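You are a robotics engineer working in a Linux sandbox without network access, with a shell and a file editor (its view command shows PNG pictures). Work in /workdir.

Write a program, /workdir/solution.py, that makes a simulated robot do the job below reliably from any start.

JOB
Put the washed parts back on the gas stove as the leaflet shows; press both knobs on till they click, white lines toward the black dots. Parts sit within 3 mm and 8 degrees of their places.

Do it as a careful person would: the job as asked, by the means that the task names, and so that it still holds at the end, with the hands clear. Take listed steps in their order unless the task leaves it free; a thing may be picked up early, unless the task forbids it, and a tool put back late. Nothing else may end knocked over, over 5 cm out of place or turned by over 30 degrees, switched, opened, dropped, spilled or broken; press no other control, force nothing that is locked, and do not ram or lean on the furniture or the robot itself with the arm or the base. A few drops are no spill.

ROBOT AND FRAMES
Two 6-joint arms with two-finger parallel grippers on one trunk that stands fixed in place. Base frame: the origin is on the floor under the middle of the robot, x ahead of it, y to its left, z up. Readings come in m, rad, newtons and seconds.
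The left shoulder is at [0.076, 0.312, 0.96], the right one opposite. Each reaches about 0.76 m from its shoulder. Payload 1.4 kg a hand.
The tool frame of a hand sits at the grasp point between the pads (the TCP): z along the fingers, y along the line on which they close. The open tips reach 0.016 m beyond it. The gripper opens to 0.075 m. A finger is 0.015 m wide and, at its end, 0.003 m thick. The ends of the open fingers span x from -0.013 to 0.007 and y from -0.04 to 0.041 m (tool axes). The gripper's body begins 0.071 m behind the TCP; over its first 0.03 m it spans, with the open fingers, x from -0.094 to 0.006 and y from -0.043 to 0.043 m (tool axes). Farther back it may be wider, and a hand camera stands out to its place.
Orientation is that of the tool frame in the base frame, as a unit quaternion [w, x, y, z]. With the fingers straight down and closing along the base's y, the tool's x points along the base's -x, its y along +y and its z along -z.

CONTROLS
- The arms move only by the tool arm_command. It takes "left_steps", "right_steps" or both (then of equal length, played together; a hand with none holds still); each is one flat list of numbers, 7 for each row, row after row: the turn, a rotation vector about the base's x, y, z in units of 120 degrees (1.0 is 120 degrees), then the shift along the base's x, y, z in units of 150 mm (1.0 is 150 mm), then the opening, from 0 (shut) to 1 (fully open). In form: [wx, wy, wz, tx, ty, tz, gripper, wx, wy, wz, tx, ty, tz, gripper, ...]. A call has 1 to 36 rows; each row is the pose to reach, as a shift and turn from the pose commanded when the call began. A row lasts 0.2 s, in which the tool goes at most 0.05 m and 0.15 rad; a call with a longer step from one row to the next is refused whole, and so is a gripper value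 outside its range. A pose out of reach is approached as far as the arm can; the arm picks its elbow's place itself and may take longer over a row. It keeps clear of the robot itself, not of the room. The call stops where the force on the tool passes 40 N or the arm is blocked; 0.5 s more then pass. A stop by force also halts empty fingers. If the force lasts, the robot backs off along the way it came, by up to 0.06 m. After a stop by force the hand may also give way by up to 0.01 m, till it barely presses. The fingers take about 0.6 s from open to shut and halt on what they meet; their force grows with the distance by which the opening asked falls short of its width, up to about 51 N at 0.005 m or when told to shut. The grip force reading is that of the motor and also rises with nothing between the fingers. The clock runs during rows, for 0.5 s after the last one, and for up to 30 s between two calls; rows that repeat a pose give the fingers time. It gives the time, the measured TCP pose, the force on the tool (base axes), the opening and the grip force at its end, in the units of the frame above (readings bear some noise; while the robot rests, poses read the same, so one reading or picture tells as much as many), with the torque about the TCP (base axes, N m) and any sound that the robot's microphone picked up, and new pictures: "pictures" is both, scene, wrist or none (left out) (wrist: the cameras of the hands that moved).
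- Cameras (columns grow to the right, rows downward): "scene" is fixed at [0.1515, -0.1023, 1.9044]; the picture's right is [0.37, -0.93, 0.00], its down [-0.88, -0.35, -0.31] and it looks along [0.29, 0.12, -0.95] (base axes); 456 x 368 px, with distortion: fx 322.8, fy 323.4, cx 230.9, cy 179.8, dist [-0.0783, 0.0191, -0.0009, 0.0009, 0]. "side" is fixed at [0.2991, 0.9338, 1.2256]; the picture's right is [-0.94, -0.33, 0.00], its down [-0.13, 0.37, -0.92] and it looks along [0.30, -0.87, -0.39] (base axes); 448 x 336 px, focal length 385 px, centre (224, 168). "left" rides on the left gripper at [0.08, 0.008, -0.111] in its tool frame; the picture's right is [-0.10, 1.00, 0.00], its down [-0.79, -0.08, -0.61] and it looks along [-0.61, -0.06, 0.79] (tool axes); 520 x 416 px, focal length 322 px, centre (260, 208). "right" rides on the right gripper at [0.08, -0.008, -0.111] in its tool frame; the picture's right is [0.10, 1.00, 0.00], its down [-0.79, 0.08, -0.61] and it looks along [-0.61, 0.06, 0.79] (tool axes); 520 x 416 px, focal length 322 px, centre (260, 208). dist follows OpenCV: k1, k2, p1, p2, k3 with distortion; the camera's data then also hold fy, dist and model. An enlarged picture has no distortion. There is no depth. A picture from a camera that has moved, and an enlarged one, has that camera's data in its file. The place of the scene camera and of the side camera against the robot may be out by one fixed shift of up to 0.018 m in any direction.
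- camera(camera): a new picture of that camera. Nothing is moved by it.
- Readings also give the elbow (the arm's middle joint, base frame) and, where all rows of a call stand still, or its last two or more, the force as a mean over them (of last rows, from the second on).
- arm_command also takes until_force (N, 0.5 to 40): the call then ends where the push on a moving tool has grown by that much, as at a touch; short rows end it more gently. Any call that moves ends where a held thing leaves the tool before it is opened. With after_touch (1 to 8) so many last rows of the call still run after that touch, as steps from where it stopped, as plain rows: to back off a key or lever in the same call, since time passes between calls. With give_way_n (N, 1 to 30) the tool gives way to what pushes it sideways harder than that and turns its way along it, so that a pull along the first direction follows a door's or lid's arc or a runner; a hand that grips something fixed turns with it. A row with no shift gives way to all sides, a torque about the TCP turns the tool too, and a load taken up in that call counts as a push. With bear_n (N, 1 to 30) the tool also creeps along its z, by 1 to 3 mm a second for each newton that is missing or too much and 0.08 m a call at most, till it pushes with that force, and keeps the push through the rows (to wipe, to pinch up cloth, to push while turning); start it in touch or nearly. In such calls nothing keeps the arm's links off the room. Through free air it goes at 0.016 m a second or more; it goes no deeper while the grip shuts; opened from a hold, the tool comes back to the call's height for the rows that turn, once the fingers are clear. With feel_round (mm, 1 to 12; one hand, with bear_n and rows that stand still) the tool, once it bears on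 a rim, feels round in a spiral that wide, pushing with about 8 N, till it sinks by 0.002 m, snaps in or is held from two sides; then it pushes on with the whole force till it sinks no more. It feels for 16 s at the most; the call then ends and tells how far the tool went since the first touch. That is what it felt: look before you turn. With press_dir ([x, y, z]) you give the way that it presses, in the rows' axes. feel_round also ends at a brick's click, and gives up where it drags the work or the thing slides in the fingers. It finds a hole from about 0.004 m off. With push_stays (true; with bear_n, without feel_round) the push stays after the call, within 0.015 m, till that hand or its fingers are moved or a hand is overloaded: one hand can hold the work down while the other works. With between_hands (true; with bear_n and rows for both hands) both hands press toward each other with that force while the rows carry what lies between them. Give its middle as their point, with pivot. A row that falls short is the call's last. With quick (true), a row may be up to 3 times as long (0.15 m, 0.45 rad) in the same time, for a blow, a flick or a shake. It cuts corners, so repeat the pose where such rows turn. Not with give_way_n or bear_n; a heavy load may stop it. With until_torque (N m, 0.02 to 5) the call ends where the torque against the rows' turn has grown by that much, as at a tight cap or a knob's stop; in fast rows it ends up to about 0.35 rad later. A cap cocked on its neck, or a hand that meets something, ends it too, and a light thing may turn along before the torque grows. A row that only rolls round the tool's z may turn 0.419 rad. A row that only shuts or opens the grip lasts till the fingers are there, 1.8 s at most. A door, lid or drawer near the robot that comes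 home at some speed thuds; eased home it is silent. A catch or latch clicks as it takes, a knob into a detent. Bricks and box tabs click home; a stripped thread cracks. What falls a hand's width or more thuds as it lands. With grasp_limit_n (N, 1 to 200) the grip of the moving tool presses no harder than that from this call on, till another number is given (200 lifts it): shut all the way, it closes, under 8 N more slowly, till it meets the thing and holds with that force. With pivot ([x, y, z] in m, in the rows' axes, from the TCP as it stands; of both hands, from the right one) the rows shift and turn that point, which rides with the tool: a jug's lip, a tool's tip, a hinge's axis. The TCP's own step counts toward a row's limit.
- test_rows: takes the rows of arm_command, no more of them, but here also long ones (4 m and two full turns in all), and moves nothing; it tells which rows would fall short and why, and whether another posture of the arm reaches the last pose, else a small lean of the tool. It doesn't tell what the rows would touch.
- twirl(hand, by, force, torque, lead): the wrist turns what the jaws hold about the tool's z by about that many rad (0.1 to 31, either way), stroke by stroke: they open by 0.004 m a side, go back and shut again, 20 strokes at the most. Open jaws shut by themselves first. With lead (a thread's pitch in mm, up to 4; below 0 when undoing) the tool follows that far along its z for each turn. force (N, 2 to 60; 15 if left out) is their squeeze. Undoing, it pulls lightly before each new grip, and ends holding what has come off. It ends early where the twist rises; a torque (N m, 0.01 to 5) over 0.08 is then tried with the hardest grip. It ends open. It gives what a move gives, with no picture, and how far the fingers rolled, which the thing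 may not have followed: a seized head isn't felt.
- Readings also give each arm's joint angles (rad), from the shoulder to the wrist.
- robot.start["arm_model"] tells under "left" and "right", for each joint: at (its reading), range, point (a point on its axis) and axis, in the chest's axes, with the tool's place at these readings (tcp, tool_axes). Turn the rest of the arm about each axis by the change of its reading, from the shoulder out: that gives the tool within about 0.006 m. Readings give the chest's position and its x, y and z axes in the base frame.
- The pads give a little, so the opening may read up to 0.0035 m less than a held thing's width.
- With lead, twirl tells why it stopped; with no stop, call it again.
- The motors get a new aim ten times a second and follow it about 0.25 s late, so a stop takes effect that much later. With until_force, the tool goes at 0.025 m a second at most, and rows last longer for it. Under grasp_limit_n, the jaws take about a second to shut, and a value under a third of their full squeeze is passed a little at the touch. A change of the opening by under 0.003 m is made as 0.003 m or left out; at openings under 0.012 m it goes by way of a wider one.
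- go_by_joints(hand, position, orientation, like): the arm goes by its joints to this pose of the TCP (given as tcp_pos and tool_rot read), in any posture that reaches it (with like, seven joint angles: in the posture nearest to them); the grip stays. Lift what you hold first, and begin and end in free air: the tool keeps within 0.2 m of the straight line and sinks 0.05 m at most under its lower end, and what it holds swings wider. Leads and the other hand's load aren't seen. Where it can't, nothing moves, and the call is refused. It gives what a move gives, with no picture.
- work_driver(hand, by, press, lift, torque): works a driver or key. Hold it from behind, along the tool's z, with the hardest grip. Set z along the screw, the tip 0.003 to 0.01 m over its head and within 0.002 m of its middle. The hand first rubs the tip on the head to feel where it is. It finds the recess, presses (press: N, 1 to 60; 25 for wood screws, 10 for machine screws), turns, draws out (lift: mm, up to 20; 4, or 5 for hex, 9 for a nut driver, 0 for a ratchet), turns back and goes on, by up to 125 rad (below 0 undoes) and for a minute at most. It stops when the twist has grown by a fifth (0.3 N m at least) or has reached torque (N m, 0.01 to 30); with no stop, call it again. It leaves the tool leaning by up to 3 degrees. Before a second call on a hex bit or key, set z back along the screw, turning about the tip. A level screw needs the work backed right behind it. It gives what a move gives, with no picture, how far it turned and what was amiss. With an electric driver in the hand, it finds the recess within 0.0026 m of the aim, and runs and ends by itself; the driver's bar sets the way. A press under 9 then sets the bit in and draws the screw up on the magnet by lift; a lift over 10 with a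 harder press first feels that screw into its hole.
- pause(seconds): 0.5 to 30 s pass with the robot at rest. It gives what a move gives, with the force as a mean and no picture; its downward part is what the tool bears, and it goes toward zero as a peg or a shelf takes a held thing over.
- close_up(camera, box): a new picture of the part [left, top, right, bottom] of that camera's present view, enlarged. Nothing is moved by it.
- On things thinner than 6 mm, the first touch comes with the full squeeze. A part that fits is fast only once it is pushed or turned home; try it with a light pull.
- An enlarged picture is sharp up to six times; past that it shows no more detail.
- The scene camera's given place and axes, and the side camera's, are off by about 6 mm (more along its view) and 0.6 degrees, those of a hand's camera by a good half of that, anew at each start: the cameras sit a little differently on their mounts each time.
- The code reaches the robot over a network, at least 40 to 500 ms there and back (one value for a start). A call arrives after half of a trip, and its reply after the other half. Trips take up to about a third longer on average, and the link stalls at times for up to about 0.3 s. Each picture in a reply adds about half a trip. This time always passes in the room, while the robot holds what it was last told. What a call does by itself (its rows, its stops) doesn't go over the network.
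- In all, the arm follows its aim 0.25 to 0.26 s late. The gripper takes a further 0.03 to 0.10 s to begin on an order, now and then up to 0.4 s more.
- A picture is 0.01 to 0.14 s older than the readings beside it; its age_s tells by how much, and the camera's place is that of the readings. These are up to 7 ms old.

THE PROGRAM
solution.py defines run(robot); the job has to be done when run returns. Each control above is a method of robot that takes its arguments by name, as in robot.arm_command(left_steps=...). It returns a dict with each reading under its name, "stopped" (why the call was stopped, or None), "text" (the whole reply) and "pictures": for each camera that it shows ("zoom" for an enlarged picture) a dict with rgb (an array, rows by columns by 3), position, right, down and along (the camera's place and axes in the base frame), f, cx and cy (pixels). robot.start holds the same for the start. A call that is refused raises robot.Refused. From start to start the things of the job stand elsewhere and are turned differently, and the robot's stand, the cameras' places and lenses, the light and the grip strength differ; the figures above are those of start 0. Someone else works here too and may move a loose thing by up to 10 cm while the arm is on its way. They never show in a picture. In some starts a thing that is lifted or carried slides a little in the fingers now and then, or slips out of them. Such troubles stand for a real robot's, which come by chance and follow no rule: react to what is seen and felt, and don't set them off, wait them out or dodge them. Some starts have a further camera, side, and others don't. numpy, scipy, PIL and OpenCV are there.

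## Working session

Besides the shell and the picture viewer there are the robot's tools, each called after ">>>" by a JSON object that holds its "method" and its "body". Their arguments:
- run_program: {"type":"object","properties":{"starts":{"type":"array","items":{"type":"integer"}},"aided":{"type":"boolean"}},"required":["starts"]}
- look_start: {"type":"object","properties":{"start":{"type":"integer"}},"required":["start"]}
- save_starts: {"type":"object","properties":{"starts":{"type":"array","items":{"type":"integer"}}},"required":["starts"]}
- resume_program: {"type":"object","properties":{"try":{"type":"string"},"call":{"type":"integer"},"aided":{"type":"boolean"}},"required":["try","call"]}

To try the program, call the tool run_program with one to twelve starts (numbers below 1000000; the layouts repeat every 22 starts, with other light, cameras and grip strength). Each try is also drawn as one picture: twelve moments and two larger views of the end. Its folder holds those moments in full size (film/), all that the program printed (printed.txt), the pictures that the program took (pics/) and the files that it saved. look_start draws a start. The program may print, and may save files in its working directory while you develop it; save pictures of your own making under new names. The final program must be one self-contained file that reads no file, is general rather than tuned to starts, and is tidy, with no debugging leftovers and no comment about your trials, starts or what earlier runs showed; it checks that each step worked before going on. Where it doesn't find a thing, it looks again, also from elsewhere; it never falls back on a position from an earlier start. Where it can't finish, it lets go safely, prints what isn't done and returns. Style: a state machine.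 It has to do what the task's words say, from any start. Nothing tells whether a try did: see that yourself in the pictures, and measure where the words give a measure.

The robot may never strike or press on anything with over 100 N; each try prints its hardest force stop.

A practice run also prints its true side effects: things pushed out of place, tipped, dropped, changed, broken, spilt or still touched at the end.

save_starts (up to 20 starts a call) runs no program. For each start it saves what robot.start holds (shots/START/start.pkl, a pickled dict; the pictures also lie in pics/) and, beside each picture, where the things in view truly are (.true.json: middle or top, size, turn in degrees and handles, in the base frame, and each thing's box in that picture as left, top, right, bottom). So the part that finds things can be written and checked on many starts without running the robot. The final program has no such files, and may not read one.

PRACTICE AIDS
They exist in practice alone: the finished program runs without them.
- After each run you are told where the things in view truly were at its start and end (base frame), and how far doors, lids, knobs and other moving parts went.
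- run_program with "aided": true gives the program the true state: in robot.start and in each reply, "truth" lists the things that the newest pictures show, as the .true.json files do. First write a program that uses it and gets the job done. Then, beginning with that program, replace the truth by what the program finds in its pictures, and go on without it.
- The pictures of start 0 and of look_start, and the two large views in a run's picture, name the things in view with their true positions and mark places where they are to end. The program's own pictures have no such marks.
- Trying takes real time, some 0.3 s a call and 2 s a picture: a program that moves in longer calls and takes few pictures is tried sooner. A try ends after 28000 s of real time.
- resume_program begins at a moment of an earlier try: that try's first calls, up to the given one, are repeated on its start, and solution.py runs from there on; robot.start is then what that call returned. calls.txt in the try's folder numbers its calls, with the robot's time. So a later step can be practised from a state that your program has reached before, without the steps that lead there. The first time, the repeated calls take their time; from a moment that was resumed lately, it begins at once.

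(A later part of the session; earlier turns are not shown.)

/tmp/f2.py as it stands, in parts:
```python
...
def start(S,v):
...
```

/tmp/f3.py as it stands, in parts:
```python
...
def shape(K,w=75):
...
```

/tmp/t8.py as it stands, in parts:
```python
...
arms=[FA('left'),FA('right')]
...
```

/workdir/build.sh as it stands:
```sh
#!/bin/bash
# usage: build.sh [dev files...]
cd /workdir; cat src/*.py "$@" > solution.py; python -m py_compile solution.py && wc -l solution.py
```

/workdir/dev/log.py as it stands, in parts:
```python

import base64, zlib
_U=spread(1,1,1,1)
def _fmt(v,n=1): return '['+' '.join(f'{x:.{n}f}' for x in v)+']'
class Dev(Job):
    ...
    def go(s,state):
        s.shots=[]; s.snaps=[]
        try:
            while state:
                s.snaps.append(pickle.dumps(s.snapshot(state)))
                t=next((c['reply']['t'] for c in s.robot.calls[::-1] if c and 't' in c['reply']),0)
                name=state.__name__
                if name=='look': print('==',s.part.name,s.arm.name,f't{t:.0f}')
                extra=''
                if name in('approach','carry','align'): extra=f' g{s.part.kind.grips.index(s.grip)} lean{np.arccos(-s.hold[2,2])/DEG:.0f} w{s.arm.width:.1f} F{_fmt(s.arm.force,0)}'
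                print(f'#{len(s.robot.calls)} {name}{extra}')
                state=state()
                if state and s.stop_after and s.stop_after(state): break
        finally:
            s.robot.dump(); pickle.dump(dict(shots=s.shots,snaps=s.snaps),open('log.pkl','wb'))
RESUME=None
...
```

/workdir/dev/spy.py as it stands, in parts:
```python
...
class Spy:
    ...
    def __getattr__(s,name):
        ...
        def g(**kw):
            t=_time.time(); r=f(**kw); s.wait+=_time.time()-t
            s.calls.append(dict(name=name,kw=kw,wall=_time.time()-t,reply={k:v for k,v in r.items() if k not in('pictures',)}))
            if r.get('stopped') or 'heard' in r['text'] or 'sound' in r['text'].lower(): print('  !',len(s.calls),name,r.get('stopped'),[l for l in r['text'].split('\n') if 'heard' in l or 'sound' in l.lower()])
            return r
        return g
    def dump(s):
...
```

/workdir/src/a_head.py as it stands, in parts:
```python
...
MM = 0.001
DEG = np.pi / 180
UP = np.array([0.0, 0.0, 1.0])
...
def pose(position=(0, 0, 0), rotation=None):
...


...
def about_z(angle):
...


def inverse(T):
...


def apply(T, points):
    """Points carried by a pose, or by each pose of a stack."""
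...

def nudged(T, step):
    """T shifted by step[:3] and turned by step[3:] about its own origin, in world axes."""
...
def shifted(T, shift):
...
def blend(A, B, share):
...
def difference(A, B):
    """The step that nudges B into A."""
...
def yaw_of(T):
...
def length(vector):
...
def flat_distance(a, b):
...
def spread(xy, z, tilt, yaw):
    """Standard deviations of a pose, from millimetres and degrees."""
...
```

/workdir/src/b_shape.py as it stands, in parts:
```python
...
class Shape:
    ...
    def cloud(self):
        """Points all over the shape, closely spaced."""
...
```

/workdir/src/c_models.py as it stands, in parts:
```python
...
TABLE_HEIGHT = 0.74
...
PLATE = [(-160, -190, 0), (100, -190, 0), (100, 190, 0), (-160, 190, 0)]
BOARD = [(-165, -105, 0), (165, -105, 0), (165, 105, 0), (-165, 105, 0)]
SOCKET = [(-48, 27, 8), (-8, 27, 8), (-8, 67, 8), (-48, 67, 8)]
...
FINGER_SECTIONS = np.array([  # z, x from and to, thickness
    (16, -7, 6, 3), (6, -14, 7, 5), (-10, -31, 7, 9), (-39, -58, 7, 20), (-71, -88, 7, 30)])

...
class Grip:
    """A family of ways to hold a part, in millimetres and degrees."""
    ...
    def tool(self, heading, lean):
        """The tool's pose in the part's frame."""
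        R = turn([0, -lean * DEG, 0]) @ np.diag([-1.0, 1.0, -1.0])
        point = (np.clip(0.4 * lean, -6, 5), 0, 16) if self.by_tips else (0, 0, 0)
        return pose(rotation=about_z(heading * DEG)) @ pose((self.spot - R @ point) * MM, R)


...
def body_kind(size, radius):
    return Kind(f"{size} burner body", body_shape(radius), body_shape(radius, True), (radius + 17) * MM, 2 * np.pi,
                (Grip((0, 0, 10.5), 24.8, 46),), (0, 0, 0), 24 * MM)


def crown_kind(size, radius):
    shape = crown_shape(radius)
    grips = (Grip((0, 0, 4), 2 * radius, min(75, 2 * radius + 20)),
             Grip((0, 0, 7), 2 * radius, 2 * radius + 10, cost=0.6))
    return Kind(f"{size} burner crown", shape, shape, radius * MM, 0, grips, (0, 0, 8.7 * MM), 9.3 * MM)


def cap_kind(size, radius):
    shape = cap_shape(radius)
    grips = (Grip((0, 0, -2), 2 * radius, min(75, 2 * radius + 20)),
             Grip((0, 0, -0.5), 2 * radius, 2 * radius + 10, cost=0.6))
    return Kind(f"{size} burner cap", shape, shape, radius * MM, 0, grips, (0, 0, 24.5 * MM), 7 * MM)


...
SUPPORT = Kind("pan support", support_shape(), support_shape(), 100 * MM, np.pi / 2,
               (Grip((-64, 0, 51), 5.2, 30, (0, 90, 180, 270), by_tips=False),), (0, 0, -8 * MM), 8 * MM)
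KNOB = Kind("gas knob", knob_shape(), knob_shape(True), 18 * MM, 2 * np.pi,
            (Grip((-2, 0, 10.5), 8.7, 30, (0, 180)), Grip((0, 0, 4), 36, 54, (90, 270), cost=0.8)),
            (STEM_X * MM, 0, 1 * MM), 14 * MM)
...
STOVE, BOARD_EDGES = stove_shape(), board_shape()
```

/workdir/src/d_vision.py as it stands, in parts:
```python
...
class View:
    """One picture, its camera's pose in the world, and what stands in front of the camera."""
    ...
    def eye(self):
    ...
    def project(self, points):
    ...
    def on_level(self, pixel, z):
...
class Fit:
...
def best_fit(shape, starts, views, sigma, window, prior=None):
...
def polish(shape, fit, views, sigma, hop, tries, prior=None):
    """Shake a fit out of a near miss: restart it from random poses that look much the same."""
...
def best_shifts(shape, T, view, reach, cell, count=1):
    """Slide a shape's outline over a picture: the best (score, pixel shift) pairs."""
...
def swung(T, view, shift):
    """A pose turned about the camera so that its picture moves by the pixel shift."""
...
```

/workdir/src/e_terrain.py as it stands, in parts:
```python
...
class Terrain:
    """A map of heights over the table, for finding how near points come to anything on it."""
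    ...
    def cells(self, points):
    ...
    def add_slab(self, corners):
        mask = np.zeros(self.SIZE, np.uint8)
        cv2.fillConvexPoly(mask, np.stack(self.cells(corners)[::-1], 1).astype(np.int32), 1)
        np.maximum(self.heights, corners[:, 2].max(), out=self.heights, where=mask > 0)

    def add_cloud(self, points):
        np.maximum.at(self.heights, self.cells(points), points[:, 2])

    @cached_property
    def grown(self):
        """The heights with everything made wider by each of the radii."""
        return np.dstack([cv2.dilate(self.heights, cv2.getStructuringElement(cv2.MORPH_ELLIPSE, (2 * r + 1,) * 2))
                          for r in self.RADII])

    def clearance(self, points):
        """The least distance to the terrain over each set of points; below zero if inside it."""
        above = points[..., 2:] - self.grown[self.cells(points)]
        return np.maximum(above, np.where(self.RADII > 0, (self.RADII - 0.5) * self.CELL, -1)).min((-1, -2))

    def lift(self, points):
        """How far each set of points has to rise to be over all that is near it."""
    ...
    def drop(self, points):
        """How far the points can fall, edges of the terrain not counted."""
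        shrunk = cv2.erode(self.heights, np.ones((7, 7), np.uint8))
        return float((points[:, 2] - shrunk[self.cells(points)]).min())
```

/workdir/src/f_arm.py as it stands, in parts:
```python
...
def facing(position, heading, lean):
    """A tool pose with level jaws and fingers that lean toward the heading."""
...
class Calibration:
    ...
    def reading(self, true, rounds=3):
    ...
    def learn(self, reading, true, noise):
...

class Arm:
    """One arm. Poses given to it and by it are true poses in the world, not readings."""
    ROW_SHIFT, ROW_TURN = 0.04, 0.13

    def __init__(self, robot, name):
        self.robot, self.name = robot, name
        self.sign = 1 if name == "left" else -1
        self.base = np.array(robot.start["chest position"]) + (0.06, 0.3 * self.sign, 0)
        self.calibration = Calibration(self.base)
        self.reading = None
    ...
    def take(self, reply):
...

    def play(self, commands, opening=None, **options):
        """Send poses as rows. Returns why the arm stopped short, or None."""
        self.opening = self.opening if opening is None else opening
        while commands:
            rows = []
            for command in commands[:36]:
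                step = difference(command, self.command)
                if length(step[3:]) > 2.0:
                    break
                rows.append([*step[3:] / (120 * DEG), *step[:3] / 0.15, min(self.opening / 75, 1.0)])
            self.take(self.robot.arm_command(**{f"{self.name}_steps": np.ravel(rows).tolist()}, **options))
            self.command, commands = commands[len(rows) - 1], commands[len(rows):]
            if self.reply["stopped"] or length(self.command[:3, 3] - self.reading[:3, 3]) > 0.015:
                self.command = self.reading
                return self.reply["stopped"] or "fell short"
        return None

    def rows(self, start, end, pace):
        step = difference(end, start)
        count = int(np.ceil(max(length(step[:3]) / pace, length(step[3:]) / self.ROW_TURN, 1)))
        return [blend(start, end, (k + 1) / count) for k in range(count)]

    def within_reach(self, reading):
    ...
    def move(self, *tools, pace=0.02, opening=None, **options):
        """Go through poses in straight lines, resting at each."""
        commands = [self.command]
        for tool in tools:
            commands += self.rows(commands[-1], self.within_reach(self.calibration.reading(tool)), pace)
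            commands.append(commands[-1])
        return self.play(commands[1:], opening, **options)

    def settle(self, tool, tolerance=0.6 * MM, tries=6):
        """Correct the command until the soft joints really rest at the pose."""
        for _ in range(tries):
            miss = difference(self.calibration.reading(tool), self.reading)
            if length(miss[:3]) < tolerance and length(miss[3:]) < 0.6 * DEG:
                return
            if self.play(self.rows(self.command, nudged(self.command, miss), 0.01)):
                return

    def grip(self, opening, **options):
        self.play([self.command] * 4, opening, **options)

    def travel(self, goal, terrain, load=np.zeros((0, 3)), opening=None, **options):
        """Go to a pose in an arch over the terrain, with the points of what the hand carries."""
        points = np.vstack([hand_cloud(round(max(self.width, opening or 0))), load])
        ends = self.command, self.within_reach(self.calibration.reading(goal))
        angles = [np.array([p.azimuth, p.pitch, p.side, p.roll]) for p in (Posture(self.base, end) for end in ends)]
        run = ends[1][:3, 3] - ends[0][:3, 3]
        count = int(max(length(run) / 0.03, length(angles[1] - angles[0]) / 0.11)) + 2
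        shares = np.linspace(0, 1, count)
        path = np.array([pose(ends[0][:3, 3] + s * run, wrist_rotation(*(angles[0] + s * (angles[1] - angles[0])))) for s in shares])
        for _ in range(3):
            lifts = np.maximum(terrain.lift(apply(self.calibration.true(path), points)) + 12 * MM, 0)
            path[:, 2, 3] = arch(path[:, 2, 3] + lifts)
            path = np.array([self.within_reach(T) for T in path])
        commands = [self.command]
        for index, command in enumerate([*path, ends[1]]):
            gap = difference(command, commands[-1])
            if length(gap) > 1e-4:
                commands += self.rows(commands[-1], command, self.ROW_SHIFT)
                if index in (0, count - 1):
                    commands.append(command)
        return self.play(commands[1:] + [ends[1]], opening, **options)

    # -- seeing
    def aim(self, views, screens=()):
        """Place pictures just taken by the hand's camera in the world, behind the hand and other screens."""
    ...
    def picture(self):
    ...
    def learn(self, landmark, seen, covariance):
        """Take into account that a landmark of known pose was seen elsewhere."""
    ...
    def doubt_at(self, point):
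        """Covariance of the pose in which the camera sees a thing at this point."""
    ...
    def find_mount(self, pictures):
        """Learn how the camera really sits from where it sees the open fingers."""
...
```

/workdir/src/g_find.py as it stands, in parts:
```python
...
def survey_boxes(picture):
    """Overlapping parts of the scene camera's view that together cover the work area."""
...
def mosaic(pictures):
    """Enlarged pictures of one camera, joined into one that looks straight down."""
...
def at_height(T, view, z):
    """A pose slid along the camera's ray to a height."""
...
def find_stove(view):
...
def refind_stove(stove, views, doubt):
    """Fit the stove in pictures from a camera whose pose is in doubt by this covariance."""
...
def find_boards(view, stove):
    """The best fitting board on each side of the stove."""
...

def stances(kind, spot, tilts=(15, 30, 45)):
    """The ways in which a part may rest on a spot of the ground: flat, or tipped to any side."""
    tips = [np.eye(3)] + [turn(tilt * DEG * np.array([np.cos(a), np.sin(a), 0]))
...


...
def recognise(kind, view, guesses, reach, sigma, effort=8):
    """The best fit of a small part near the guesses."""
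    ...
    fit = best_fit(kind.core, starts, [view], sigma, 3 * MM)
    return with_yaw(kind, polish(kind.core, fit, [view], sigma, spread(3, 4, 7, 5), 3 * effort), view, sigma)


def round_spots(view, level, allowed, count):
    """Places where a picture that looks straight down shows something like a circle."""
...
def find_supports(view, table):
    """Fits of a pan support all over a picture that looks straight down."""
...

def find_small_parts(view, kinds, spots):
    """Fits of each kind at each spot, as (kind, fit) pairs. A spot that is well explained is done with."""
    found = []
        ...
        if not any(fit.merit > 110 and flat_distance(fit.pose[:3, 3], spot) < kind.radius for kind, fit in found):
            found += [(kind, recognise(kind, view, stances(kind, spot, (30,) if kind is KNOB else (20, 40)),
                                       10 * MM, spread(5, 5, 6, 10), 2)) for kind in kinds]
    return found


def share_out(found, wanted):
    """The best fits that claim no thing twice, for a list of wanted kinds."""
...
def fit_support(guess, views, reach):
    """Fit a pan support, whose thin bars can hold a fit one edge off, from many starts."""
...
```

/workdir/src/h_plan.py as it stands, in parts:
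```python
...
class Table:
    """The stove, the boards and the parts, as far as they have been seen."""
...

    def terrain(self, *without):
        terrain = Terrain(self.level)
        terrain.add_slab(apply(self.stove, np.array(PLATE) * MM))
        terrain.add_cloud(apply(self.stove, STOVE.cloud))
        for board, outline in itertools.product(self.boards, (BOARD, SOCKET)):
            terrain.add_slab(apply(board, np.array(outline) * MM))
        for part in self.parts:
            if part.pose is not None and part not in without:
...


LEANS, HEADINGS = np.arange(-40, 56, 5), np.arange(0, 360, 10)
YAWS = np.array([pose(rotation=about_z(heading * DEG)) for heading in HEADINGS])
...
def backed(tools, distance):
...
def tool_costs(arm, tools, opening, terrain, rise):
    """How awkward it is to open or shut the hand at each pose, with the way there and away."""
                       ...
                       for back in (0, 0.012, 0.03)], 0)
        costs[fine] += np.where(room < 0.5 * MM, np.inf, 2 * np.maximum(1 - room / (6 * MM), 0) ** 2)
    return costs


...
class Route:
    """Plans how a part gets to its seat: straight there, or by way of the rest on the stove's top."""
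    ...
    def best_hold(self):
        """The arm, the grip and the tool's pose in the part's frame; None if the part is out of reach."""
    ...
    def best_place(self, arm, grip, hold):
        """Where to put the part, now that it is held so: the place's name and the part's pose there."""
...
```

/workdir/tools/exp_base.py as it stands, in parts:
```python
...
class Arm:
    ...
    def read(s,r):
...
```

View /workdir/view/m.png

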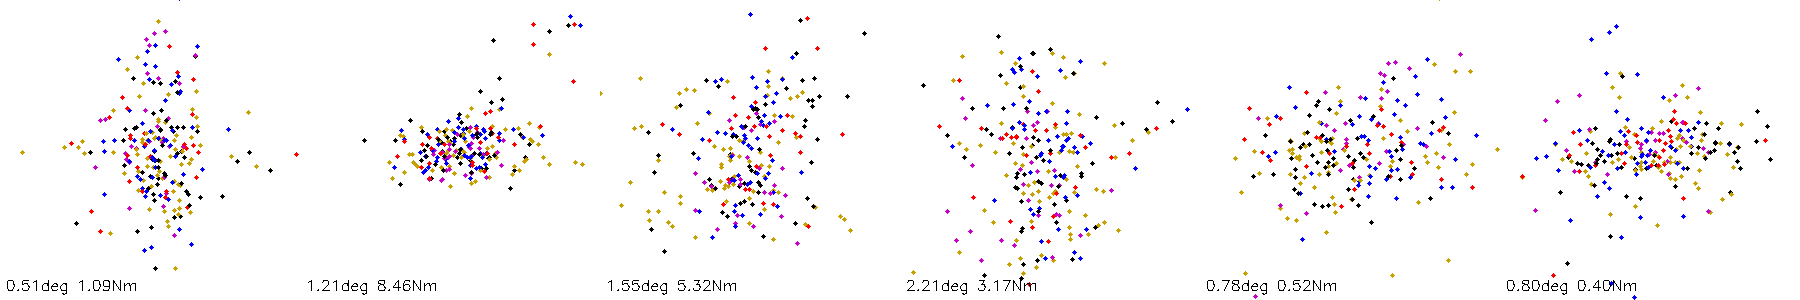

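```bash
cd /workdir && python - <<'E'
def sub(f,a,b,n=1):
    s=open(f).read(); assert s.count(a)>=1,(f,a); open(f,'w').write(s.replace(a,b) if n==0 else s.replace(a,b,n))
sub('src/c_models.py','''        point = (np.clip(0.4 * lean, -6, 5), 0, 16) if self.by_tips else (0, 0, 0)
        return pose(rotation=about_z(heading * DEG)) @ pose((self.spot - R @ point) * MM, R)
''','''        point = np.zeros(3)
        if self.by_tips:
            point = R @ (np.clip(0.17 * lean, -8, 7), 0, 16)
            point[2] = min((R @ (x, 0, 16))[2] for x in (-8, 7))
        return pose(rotation=about_z(heading * DEG)) @ pose((self.spot - point) * MM, R)
''')
sub('src/c_models.py','(16, -7, 6, 3), (6, -14, 7, 5)','(16, -8, 7, 3), (6, -14, 7, 5)')
sub('src/c_models.py','(Grip((0, 0, 10.5), 24.8, 46),)','(Grip((0, 0, 10), 24.8, 40),)')
sub('src/c_models.py','Grip((0, 0, 4), 2 * radius, min(75, 2 * radius + 20))','Grip((0, 0, 3), 2 * radius, min(75, 2 * radius + 18))')
sub('src/c_models.py','Grip((0, 0, -2), 2 * radius, min(75, 2 * radius + 20))','Grip((0, 0, -2.5), 2 * radius, min(75, 2 * radius + 18))')
sub('src/c_models.py','(Grip((-2, 0, 10.5), 8.7, 30, (0, 180)), Grip((0, 0, 4), 36, 54, (90, 270), cost=0.8))','(Grip((0, 0, 10.5), 8.7, 24, (0, 180)), Grip((0, 0, 3), 36, 50, cost=1.2))')
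# arm
sub('src/f_arm.py','''class Arm:
''','''class Mishap(Exception):
    """A move did not end as it should: the arm was stopped, or what it held has gone."""


class Arm:
''')
s=open('src/f_arm.py').read()
a=s.index('    def play('); b=s.index('    def rows(')
s=s[:a]+'''    def play(self, commands, opening=None, **options):
        """Send poses as rows."""
        self.opening = self.opening if opening is None else opening
        while commands:
            rows = []
            for command in commands[:36]:
                step = difference(command, self.command)
                if length(step[3:]) > 2.0:
                    break
                rows.append([*step[3:] / (120 * DEG), *step[:3] / 0.15, min(self.opening / 75, 1.0)])
            self.take(self.robot.arm_command(**{f"{self.name}_steps": np.ravel(rows).tolist()}, **options))
            self.command, commands = commands[len(rows) - 1], commands[len(rows):]
            if self.reply["stopped"]:
                self.command = self.reading
                raise Mishap(self.reply["stopped"])

    def allow_for_sag(self):
        """In free air: count further moves from where the arm has come to rest, if that is far from its command."""
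        if length(difference(self.command, self.reading)[:3]) > 5 * MM:
            self.command = self.reading

'''+s[b:]
s=s.replace('''            if self.play(self.rows(self.command, nudged(self.command, miss), 0.01)):
                return
''','''            self.play(self.rows(self.command, nudged(self.command, miss), 0.01))
''')
s=s.replace("self.play([self.command] * 4, opening, **options)","self.play([self.command] * 2, opening, **options)")
s=s.replace("        return self.play(commands[1:], opening, **options)","        self.play(commands[1:], opening, **options)")
s=s.replace("        return self.play(commands[1:] + [ends[1]], opening, **options)","        self.play(commands[1:] + [ends[1]], opening, **options)\n        self.allow_for_sag()")
open('src/f_arm.py','w').write(s)
# find
sub('src/g_find.py','''def find_small_parts(view, kinds, spots):''','''def grounded(kind, T, view, ground):
    """A pose slid along the camera's ray until the part rests on the ground."""
    return at_height(T, view, T[2, 3] - ground.drop(apply(T, kind.shape.sparse_cloud)))


def find_small_parts(view, kinds, spots):''')
sub('src/g_find.py','(30,) if kind is KNOB else (20, 40)),\n                                       10 * MM, spread(5, 5, 6, 10), 2))','(30,) if kind is KNOB else (25, 50)),\n                                       10 * MM, spread(5, 2, 6, 10), 2))')
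sub('src/g_find.py','polish(kind.core, fit, [view], sigma, spread(3, 4, 7, 5), 3 * effort)','polish(kind.core, fit, [view], sigma, np.minimum(spread(3, 5, 7, 5), 1.2 * sigma), 3 * effort)')
sub('src/g_find.py','def stances(kind, spot, tilts=(15, 30, 45)):','def stances(kind, spot, tilts):')
sub('src/e_terrain.py','''        shrunk = cv2.erode(self.heights, np.ones((7, 7), np.uint8))
        return float((points[:, 2] - shrunk[self.cells(points)]).min())
''','''        return float((points[:, 2] - self.shrunk[self.cells(points)]).min())

    def under(self, point):
        return point - UP * self.drop(point[None])
''')
sub('src/e_terrain.py','''    def clearance(''','''    @cached_property
    def shrunk(self):
        return cv2.erode(self.heights, np.ones((7, 7), np.uint8))

    def clearance(''')
sub('src/h_plan.py','''    def terrain(self, *without):
        terrain = Terrain(self.level)
        terrain.add_slab(apply(self.stove, np.array(PLATE) * MM))
        terrain.add_cloud(apply(self.stove, STOVE.cloud))
        for board, outline in itertools.product(self.boards, (BOARD, SOCKET)):
            terrain.add_slab(apply(board, np.array(outline) * MM))
''','''    def ground(self):
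        """The wide level faces on which a part may lie."""
        terrain = Terrain(self.level)
        terrain.add_slab(apply(self.stove, np.array(PLATE) * MM))
        for board in self.boards:
            terrain.add_slab(apply(board, np.array(BOARD) * MM))
        return terrain

    def terrain(self, *without):
        terrain = self.ground()
        terrain.add_cloud(apply(self.stove, STOVE.cloud))
        for board in self.boards:
            terrain.add_slab(apply(board, np.array(SOCKET) * MM))
''')
sub('src/h_plan.py','np.where(room < 0.5 * MM, np.inf,','np.where(room < -1.5 * MM, np.inf,')
sub('src/h_plan.py','np.arange(-40, 56, 5)','np.arange(-40, 66, 5)')
E
cat > src/i_task.py <<'E'
# ---------------------------------------------------------------- the job

def ball(centre, radius):
    return centre + radius * np.vstack([np.eye(3), -np.eye(3)])


def middle_of(kind, T):
    return apply(T, (0, 0, np.mean([kind.shape.cloud[:, 2].min(), kind.shape.cloud[:, 2].max()])))


def track(kind, view, guess, sigma):
    """Fit a part whose pose is known within sigma."""
    starts = [guess] + [swung(guess, view, shift) for _, shift in best_shifts(kind.shape, guess, view, 3 * sigma[0], MM, 2)]
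    fit = best_fit(kind.shape, starts, [view], sigma, 2.5 * MM, guess)
    return polish(kind.shape, fit, [view], sigma, 0.7 * sigma, 10, guess)


class Job:
    """A state machine: each state is a method that does one step, checks it and returns the next state."""
    SEARCH = np.array([(0, 0), (-1.5, 0), (1.5, 0), (0, 1.5), (0, -1.5), (-3, 0), (3, 0)]) * MM

    def __init__(self, robot):
        self.robot = robot
        self.arms = [Arm(robot, name) for name in ("left", "right")]
        self.parked = set()
        self.table = None
        self.part = self.arm = self.route = self.grip = self.hold = self.place = self.place_name = None
        self.misses = 0

    def run(self):
        state = self.wake
        while state:
            state = self.step(state)

    def step(self, state):
        try:
            return state()
        except Mishap as mishap:
            print(f"Trouble: {mishap}")
            return self.recover

    # -- helpers

    def terrain(self, *without):
        return self.table.terrain(*without) if self.table else Terrain(TABLE_HEIGHT + 0.1)

    def park(self, arm):
        if arm not in self.parked:
            arm.travel(facing((0.1, 0.52 * arm.sign, 1.0), 70 * DEG * arm.sign, 0), self.terrain(), opening=75)
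            self.parked.add(arm)

    def use(self, arm):
        for other in self.arms:
            if other is not arm:
                self.park(other)
        self.parked.discard(arm)
        self.arm = arm

    def screens(self, *without):
        """The parts whose places are known, as things that hide what lies behind them."""
        return [(part.kind.shape, part.pose, 1.5 * MM) for part in self.table.parts
                if part.pose is not None and part not in without]

    def close_up(self, T, margin):
        """An enlarged view of the part at hand, expected at this pose."""
        kind = self.part.kind
        view = View(self.arm.close_up(ball(middle_of(kind, T), kind.radius + margin)))
        return self.arm.aim([view], self.screens(self.part))[0]

    def sight_stove(self, views, screens):
        """Correct the arm's idea of its pose by the stove in its pictures."""
        arm, stove = self.arm, self.table.stove
        fit = refind_stove(stove, arm.aim(views, screens), arm.doubt_at(stove[:3, 3]))
        self.note("stove", fit, stove)
        if fit.score > 0.45:
            arm.learn(stove, fit.pose, fit.covariance + np.diag(spread(0.2, 0.2, 0.05, 0.05) ** 2))
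        return fit.score > 0.45

    def holding(self):
        return self.arm.opening == 0 and abs(self.arm.width + 1 - self.grip.width) < 3

    def held_pose(self):
        return self.arm.tool @ inverse(self.hold)

    def see_in_hand(self, sigma):
        if not self.holding():
            raise Mishap(f"the {self.part.name} is no longer in the hand")
        view = self.close_up(self.held_pose(), 0.012)
        fit = track(self.part.kind, view, self.held_pose(), sigma)
        self.note("in hand", fit, self.held_pose(), view, self.part.kind)
        if fit.score > 0.4:
            self.hold = inverse(fit.pose) @ self.arm.tool
        return view

    def note(self, *what):
        pass

    # -- states

    def wake(self):
        for arm in self.arms:
            arm.find_mount([self.robot.start["pictures"][arm.name]])
        return self.survey

    def survey(self):
        for arm in self.arms:
            self.park(arm)
        view = mosaic([self.robot.close_up(camera="scene", box=box)["pictures"]["zoom"]
                       for box in survey_boxes(self.robot.start["pictures"]["scene"])])
        first = self.table is None
        if first:
            stove = find_stove(view)
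            self.table = Table(stove.pose, [fit.pose for fit in find_boards(view, stove.pose) if fit.score > 0.3])
        table, ground = self.table, self.table.ground()
        loose = [part for part in table.parts if not part.seated]
        kinds = [part.kind for part in loose]

        def possible(spot):
            x, y, _ = apply(inverse(table.stove), spot)
            return -0.27 < x < 0.24 and abs(y) < 0.57 and (abs(y) > 0.2 or x < (-0.15 if first else 0.12))

        spots = [view.on_level(view.project(spot), ground.under(spot)[2] + 0.018) - 0.018 * UP
                 for spot in round_spots(view, table.level + 0.026, possible, 30)]
        found = find_small_parts(view, set(kinds) - {SUPPORT}, spots)
        found += [(SUPPORT, fit) for fit in find_supports(view, table.level)] if SUPPORT in kinds else []
        for part in loose:
            part.pose = None
        for kind, fit in sorted(share_out(found, kinds), key=lambda pair: -pair[1].pose[1, 3]):
            part = next(part for part in loose if part.kind is kind and part.pose is None)
            part.pose = grounded(kind, fit.pose, view, ground)
            self.note("found " + part.name, Fit(part.pose, fit.score, fit.merit), table.stove)
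        return self.calibrate if first else self.choose

    def calibrate(self):
        terrain = self.terrain()
        for arm in self.arms[::-1]:
            self.use(arm)
            for x, y, z, heading, lean in ((-0.12, 0.12, 0.11, -25, 18), (-0.12, 0.02, 0.08, -60, 22), (-0.09, 0.07, 0.09, 0, 32)):
                arm.travel(facing(apply(self.table.stove, (x, y * arm.sign, z)), heading * DEG * arm.sign, lean * DEG),
                           terrain, pictures="wrist")
                self.sight_stove([View(arm.picture())], [])
        return self.choose

    def choose(self):
        self.part = part = next((part for part in self.table.parts if not part.seated), None)
        if part is None:
            return self.finish
        part.tries += 1
        if part.tries > 7:
            return self.finish
        if part.pose is None:
            return self.survey
        self.route = Route(self.table, self.arms, part)
        plan = self.route.best_hold()
        self.use(plan[0] if plan else min(self.arms, key=lambda arm: flat_distance(arm.base, part.pose[:3, 3])))
        return self.look

    def look(self):
        arm, part, kind = self.arm, self.part, self.part.kind
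        middle, terrain = middle_of(kind, part.pose), self.terrain()
        azimuth = np.arctan2(*(middle - arm.base)[1::-1])
        distance = 0.13 if kind is SUPPORT else 0.08
        angles = np.array(list(itertools.product(range(-30, 31, 15), range(0, 56, 5)))) * DEG
        tools = backed(np.array([facing(middle, azimuth + swing, lean) for swing, lean in angles]), distance)
        costs = tool_costs(arm, tools, 75, terrain, 0) + np.sum((angles / (60 * DEG, 30 * DEG)) ** 2, 1)
        arm.travel(tools[np.argmin(costs)], terrain, opening=75)
        view = self.close_up(part.pose, 0.03)
        if kind is SUPPORT:
            fit = fit_support(part.pose, [view], 15 * MM)
        else:
            spot = np.r_[middle[:2], apply(part.pose, kind.shape.sparse_cloud)[:, 2].min()]
            fit = recognise(kind, view, stances(kind, spot, (15, 30, 45, 60)), 25 * MM, spread(8, 8, 6, 10))
        self.note("look", fit, part.pose, view, kind)
        if fit.score < 0.45:
            return self.survey
        part.pose = fit.pose
        drop = self.table.ground().drop(apply(part.pose, kind.shape.cloud))
        self.note("drop %.1f" % (drop / MM))
        if abs(drop) < 0.012 and part.pose[2, 3] < self.table.stove[2, 3] - 0.015:
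            before = arm.tool
            arm.learn(shifted(part.pose, -drop * UP), part.pose, np.diag(spread(100, 1.5, 30, 30) ** 2))
            part.pose = arm.tool @ inverse(before) @ part.pose
        plan = self.route.best_hold()
        if plan is None:
            return self.finish
        self.use(plan[0])
        _, self.grip, self.hold = plan
        return self.approach if plan[0] is arm else self.look

    def approach(self):
        arm, part = self.arm, self.part
        arm.travel(backed(part.pose @ self.hold, 0.03), self.terrain(), opening=self.grip.opening)
        view = self.close_up(part.pose, 0.015)
        fit = track(part.kind, view, part.pose, spread(3, 3, 1.5, 2))
        self.note("approach", fit, part.pose, view, part.kind)
        if fit.score < 0.4:
            return self.survey
        part.pose = fit.pose
        return self.grasp

    def grasp(self):
        arm, part = self.arm, self.part
        tool = part.pose @ self.hold
        arm.move(backed(tool, 0.01), pace=0.015)
        arm.settle(backed(tool, 0.004), 2 * MM, 1)
        arm.settle(tool, 1.2 * MM, 3)
        arm.grip(0)
        if not self.holding():
            arm.grip(self.grip.opening)
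            arm.move(backed(tool, 0.05))
            return self.choose
        self.hold = inverse(part.pose) @ arm.tool
        self.hold[:3, 3] -= self.hold[:3, 1] * (self.hold[:3, 1] @ self.hold[:3, 3])
        lifted, part.pose = shifted(arm.tool, (part.kind.entry + 0.012) * UP), None
        arm.move(lifted, pace=0.01)
        arm.settle(lifted, 4 * MM, 2)
        arm.allow_for_sag()
        return self.carry

    def carry(self):
        arm, kind = self.arm, self.part.kind
        self.see_in_hand(spread(2.5, 2.5, 5, 5))
        choice = self.route.best_place(arm, self.grip, self.hold)
        if choice is None:
            return self.finish
        self.place_name, self.place = choice
        self.misses = 0
        load = apply(inverse(self.hold), kind.shape.sparse_cloud)
        arm.travel(shifted(self.place @ self.hold, (self.entry() + 0.01) * UP), self.terrain(), load, pictures="wrist")
        return self.align

    def entry(self):
        return self.part.kind.entry if self.place_name == "seat" else 0

    def align(self):
        arm, kind = self.arm, self.part.kind
        wide = View(arm.picture())
        close = self.see_in_hand(spread(1.5, 1.5, 3, 3))
        self.sight_stove([wide, close], self.screens() + [(kind.shape, self.held_pose(), 1.5 * MM)])
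        self.note("wide", None, None, wide, kind)
        if not kind.period:
            self.place = self.place @ pose(rotation=about_z(yaw_of(self.held_pose()) - yaw_of(self.place)))
        return self.insert

    def insert(self):
        arm, entry = self.arm, self.entry()
        goal = shifted(self.place @ self.hold, about_z(yaw_of(arm.tool) + np.pi) @ np.r_[self.SEARCH[self.misses], 0])
        arm.settle(shifted(goal, (entry + 0.006) * UP), 1.5 * MM, 2)
        arm.settle(shifted(goal, (entry + 0.0025) * UP), 0.7 * MM, 4)
        self.note("down lined up", Fit(arm.tool), goal)
        for _ in range(7):
            height = arm.tool[2, 3] - goal[2, 3]
            if height < 0.8 * MM or arm.reading[2, 3] - arm.command[2, 3] > 0.006:
                break
            arm.play(arm.rows(arm.command, shifted(arm.command, -min(height + 1.5 * MM, 6.5 * MM) * UP), 3 * MM))
            self.note("down", Fit(arm.tool), goal)
        if arm.tool[2, 3] - goal[2, 3] < max(entry - 3.5 * MM, 2 * MM):
            return self.press if self.part.kind is KNOB and self.place_name == "seat" else self.release
        self.misses += 1
        if self.misses == len(self.SEARCH):
            return self.release
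        arm.move(shifted(goal, (entry + 0.007) * UP), pace=0.01, pictures="wrist")
        return self.align

    def press(self):
        arm = self.arm
        for _ in range(8):
            arm.play(arm.rows(arm.command, shifted(arm.command, -3 * MM * UP), 3 * MM))
            self.note("down press", Fit(arm.tool), self.place @ self.hold)
            if "click" in arm.reply["text"] or arm.force[2] > 28:
                break
        arm.play(arm.rows(arm.command, arm.reading, 5 * MM))
        return self.release

    def release(self):
        arm, part = self.arm, self.part
        self.see_in_hand(spread(1.5, 1.5, 3, 3))
        part.pose = self.held_pose()
        arm.play(arm.rows(arm.command, blend(arm.command, arm.reading, 0.6), 0.01))
        arm.grip(self.grip.opening)
        arm.move(backed(arm.tool, 0.045), pictures="wrist")
        arm.allow_for_sag()
        return self.check

    def check(self):
        arm, part, kind = self.arm, self.part, self.part.kind
        wide, close = View(arm.picture()), self.close_up(part.pose, 0.015)
        self.sight_stove([wide, close], self.screens())
        arm.aim([close], self.screens(part))
        fit = max((track(kind, close, guess, spread(2, 3, 3, 3)) for guess in (part.pose, self.place)), key=lambda fit: fit.merit)
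        self.note("placed", fit, self.place, close, kind)
        self.note("wide", None, None, wide, kind)
        part.pose = fit.pose
        miss = difference(fit.pose, self.place)
        part.seated = self.place_name == "seat" and length(miss[:2]) < 4 * MM and (miss[2] < 3 * MM or kind in (KNOB, SUPPORT))
        return self.choose

    def recover(self):
        arm = self.arm
        arm.move(shifted(arm.tool, 0.03 * UP))
        if self.part and self.grip and self.holding():
            return self.carry
        return self.survey

    def finish(self):
        for arm in self.arms:
            self.park(arm)
        for part in self.table.parts:
            if not part.seated:
                print(f"Not done: the {part.name} is not in its place.")


def run(robot):
    Job(robot).run()
E
python - <<'E'
s=open('/workdir/dev/log.py').read()
s=s.replace("state=state()","state=s.step(state)")
s=s.replace("import base64, zlib\n","""import base64, zlib, builtins, traceback
_LOG=open('log.txt','w')
def print(*a): builtins.print(*a,file=_LOG,flush=True)
""")
s=s.replace("""        finally:
""","""        except Exception: print(traceback.format_exc()); builtins.print(traceback.format_exc()[-600:])
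        finally:
            builtins.print('seated',''.join('X' if p.seated else '.' for p in s.table.parts),'tries',[p.tries for p in s.table.parts])
""")
open('/workdir/dev/log.py','w').write(s)
s=open('/workdir/dev/spy.py').read()
s=s.replace("""            if r.get('stopped') or 'heard' in r['text'] or 'sound' in r['text'].lower(): print('  !',len(s.calls),name,r.get('stopped'),[l for l in r['text'].split('\\n') if 'heard' in l or 'sound' in l.lower()])
""","""            odd=[l for l in r['text'].split('\\n') if not l.startswith(('left','right','t:','chest','stops so'))]
            if name=='arm_command' and odd: print('  !',len(s.calls),odd)
""")
open('/workdir/dev/spy.py','w').write(s)
E
cat > tools/res.py <<'E'
"""usage: res.py RUN CALL [state]: write dev/resume.py from the snapshot at that call"""
import sys,pickle,base64,zlib
L=pickle.load(open(f'/workdir/runs/{sys.argv[1]}/log.pkl','rb'))
S=[b for b in L['snaps'] if pickle.loads(b)['n']==int(sys.argv[2]) and (len(sys.argv)<4 or pickle.loads(b)['state']==sys.argv[3])]
print(pickle.loads(S[0])['state']); open('/workdir/dev/resume.py','w').write('RESUME=%r\n'%base64.b64encode(zlib.compress(S[0])))
E
./build.sh dev/spy.py dev/log.py; python /tmp/t8.py 1 2 5 13
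```

```text
1654 solution.py
1 0.0 lbod Lg0 l40 c0.4 | sbod Rg0 l45 c0.7 | lcro Lg0 l50 c1.2 | scro Lg1 l25 c4.1 Rg0 l40 | lcap Lg1 l40 c2.3 | scap Rg0 l40 c0.4 | psup Lg0 l40 c0.4 | psup Rg0 l30 c0.2 | gkno Lg0 l25 c0.4 | gkno Rg1 l35 c1.7 4
2 -0.15 lbod Lg0 l50 c1.3 | sbod Rg0 l40 c0.5 | lcro Rg1 l40 c1.1 | scro Lg1 l45 c4.7 Rg0 l30 | lcap Rg0 l40 c1.0 | scap Rg1 l30 c2.3 | psup Lg0 l55 c1.0 | psup NONE | gkno Lg1 l40 c3.3 | gkno Rg1 l45 c5.6 Rg0 l20 4
5 -0.1 lbod Lg0 l45 c0.8 | sbod Rg0 l35 c0.4 | lcro Rg1 l45 c1.8 | scro Rg1 l50 c1.7 | lcap Rg0 l50 c0.8 | scap Rg0 l35 c0.3 | psup Lg0 l45 c0.6 | psup Rg0 l55 c1.1 | gkno Lg1 l30 c1.7 | gkno NONE 3
13 0.0 lbod Lg0 l30 c3.2 Lg0 l40 | sbod Rg0 l45 c0.8 | lcro Lg1 l40 c1.0 | scro Lg0 l55 c1.7 | lcap Lg1 l40 c1.3 | scap Rg0 l40 c0.6 | psup Lg0 l65 c2.2 | psup Rg0 l60 c1.6 | gkno Lg0 l20 c0.0 | gkno Rg1 l20 c3.3 2
```

```bash
cd /workdir && python - <<'E'
def sub(f,a,b):
    s=open(f).read(); assert s.count(a)>=1,(f,a); open(f,'w').write(s.replace(a,b,1))
sub('src/i_task.py','''        view = mosaic([self.robot.close_up(camera="scene", box=box)["pictures"]["zoom"]
                       for box in survey_boxes(self.robot.start["pictures"]["scene"])])
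''','''        view = mosaic([self.robot.close_up(camera="scene", box=box)["pictures"]["zoom"] for box in self.boxes])
''')
sub('src/i_task.py','''        self.parked = set()
''','''        self.boxes = survey_boxes(robot.start["pictures"]["scene"])
        self.parked = set()
''')
E
./build.sh dev/spy.py dev/log.py
```

```text
1654 solution.py
```

>>> {"method": "run_program", "body": {"starts": [0,4,10,14]}}

```text
start 0: the program ran to its end; ended at 478 s after 267 calls; force stops 0; side effects: none; picture: runs/014_start0/film.png
truly, at the start (base frame, m): large burner body middle [0.519, 0.428, 0.759], turned -44.0 degrees; large burner crown middle [0.43, -0.464, 0.76], turned 14.0 degrees; large burner cap middle [0.453, 0.25, 0.759], turned -91.0 degrees; pan support middle [0.727, 0.363, 0.775], turned 138.0 degrees; small burner body middle [0.552, -0.339, 0.771], turned 0.0 degrees; small burner crown middle [0.408, 0.148, 0.748], turned 69.0 degrees; small burner cap middle [0.543, -0.462, 0.759], turned -91.0 degrees; pan support middle [0.721, -0.421, 0.775], turned -72.0 degrees; gas knob middle [0.559, 0.298, 0.764], turned 149.0 degrees; gas knob middle [0.538, -0.529, 0.752], turned 161.0 degrees; stove parts board middle [0.58, -0.385, 0.75], turned -90.0 degrees
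truly, at the end (base frame, m): large burner body middle [0.613, 0.042, 0.808], turned -92.0 degrees; large burner crown middle [0.622, 0.041, 0.827], turned 107.0 degrees; large burner cap middle [0.623, 0.041, 0.836], turned -163.0 degrees; pan support middle [0.727, 0.363, 0.775], turned 138.0 degrees; small burner body middle [0.612, -0.142, 0.808], turned -90.0 degrees; small burner crown middle [0.62, -0.141, 0.827], turned 4.0 degrees; small burner cap middle [0.618, -0.185, 0.818], turned -11.0 degrees; pan support middle [0.721, -0.421, 0.775], turned -72.0 degrees; gas knob middle [0.559, 0.298, 0.764], turned 149.0 degrees; gas knob middle [0.538, -0.529, 0.752], turned 161.0 degrees
seated XXXXX..... tries [1, 1, 1, 1, 2, 4, 0, 0, 0, 0]

start 4: the program ran to its end; ended at 805 s after 461 calls; force stops 0; side effects: none; picture: runs/014_start4/film.png
truly, at the start (base frame, m): large burner body middle [0.52, 0.355, 0.759], turned -98.0 degrees; large burner crown middle [0.41, -0.326, 0.756], turned -93.0 degrees; large burner cap middle [0.458, 0.189, 0.759], turned 112.0 degrees; pan support middle [0.714, 0.266, 0.775], turned -46.0 degrees; small burner body middle [0.552, -0.388, 0.771], turned 0.0 degrees; small burner crown middle [0.415, 0.376, 0.748], turned 0.0 degrees; small burner cap middle [0.654, -0.357, 0.759], turned -141.0 degrees; pan support middle [0.675, -0.499, 0.775], turned -176.0 degrees; gas knob middle [0.534, 0.165, 0.764], turned -19.0 degrees; gas knob middle [0.443, -0.407, 0.764], turned 116.0 degrees; stove parts board middle [0.58, -0.435, 0.75], turned -90.0 degrees
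truly, at the end (base frame, m): large burner body middle [0.613, -0.008, 0.808], turned -89.0 degrees; large burner crown middle [0.622, -0.008, 0.827], turned -142.0 degrees; large burner cap middle [0.623, -0.007, 0.836], turned 72.0 degrees; pan support middle [0.621, -0.008, 0.832], turned -1.0 degrees; small burner body middle [0.612, -0.192, 0.808], turned -92.0 degrees; small burner crown middle [0.62, -0.193, 0.827], turned -173.0 degrees; small burner cap middle [0.62, -0.193, 0.836], turned -123.0 degrees; pan support middle [0.622, -0.192, 0.832], turned 180.0 degrees; gas knob middle [0.499, -0.008, 0.824], turned -87.0 degrees; gas knob middle [0.499, -0.192, 0.824], turned -90.0 degrees
seated XXXXXXXXXX tries [2, 1, 1, 2, 2, 1, 1, 1, 1, 2]

start 10: the program ran to its end; ended at 711 s after 412 calls; force stops 0; side effects: none; picture: runs/014_start10/film.png
truly, at the start (base frame, m): large burner body middle [0.552, 0.282, 0.771], turned 0.0 degrees; large burner crown middle [0.43, -0.381, 0.76], turned 179.0 degrees; large burner cap middle [0.46, 0.214, 0.759], turned 123.0 degrees; pan support middle [0.74, 0.249, 0.775], turned 152.0 degrees; small burner body middle [0.552, -0.388, 0.771], turned 0.0 degrees; small burner crown middle [0.404, 0.103, 0.748], turned 93.0 degrees; small burner cap middle [0.634, -0.35, 0.759], turned 4.0 degrees; pan support middle [0.675, -0.51, 0.775], turned -88.0 degrees; gas knob middle [0.54, 0.173, 0.764], turned -20.0 degrees; gas knob middle [0.424, -0.551, 0.759], turned -50.0 degrees; stove parts board middle [0.58, -0.435, 0.75], turned -90.0 degrees
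truly, at the end (base frame, m): large burner body middle [0.613, -0.008, 0.808], turned -89.0 degrees; large burner crown middle [0.622, -0.009, 0.827], turned 179.0 degrees; large burner cap middle [0.623, -0.01, 0.836], turned 60.0 degrees; pan support middle [0.622, -0.008, 0.832], turned 180.0 degrees; small burner body middle [0.613, -0.191, 0.808], turned -90.0 degrees; small burner crown middle [0.623, -0.192, 0.827], turned 32.0 degrees; small burner cap middle [0.622, -0.192, 0.836], turned 28.0 degrees; pan support middle [0.622, -0.192, 0.832], turned -90.0 degrees; gas knob middle [0.499, -0.008, 0.824], turned -88.0 degrees; gas knob middle [0.499, -0.192, 0.824], turned -88.0 degrees
seated XXXXXXXXXX tries [1, 2, 1, 1, 1, 2, 1, 1, 1, 2]

start 14: the program ran to its end; ended at 781 s after 444 calls; force stops 0; side effects: none; picture: runs/014_start14/film.png
truly, at the start (base frame, m): large burner body middle [0.432, 0.433, 0.76], turned 148.0 degrees; large burner crown middle [0.559, -0.471, 0.76], turned 91.0 degrees; large burner cap middle [0.465, 0.235, 0.759], turned -90.0 degrees; pan support middle [0.663, 0.285, 0.781], turned -90.0 degrees; small burner body middle [0.552, -0.339, 0.771], turned 0.0 degrees; small burner crown middle [0.601, 0.426, 0.748], turned 66.0 degrees; small burner cap middle [0.402, -0.448, 0.75], turned -125.0 degrees; pan support middle [0.747, -0.429, 0.775], turned -22.0 degrees; gas knob middle [0.553, 0.255, 0.764], turned 22.0 degrees; gas knob middle [0.453, -0.524, 0.752], turned 78.0 degrees; stove parts board middle [0.58, -0.385, 0.75], turned -90.0 degrees; burner parts board middle [0.58, 0.285, 0.75], turned -90.0 degrees
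truly, at the end (base frame, m): large burner body middle [0.613, 0.042, 0.808], turned -89.0 degrees; large burner crown middle [0.621, 0.042, 0.827], turned 103.0 degrees; large burner cap middle [0.621, 0.041, 0.836], turned -6.0 degrees; pan support middle [0.62, 0.043, 0.832], turned -90.0 degrees; small burner body middle [0.612, -0.142, 0.808], turned -90.0 degrees; small burner crown middle [0.62, -0.142, 0.827], turned -78.0 degrees; small burner cap middle [0.621, -0.142, 0.836], turned -6.0 degrees; pan support middle [0.622, -0.142, 0.832], turned 0.0 degrees; gas knob middle [0.499, 0.042, 0.824], turned -94.0 degrees; gas knob middle [0.499, -0.142, 0.824], turned -90.0 degrees
seated XXXXXXXXXX tries [2, 1, 1, 2, 3, 1, 1, 1, 2, 1]
```

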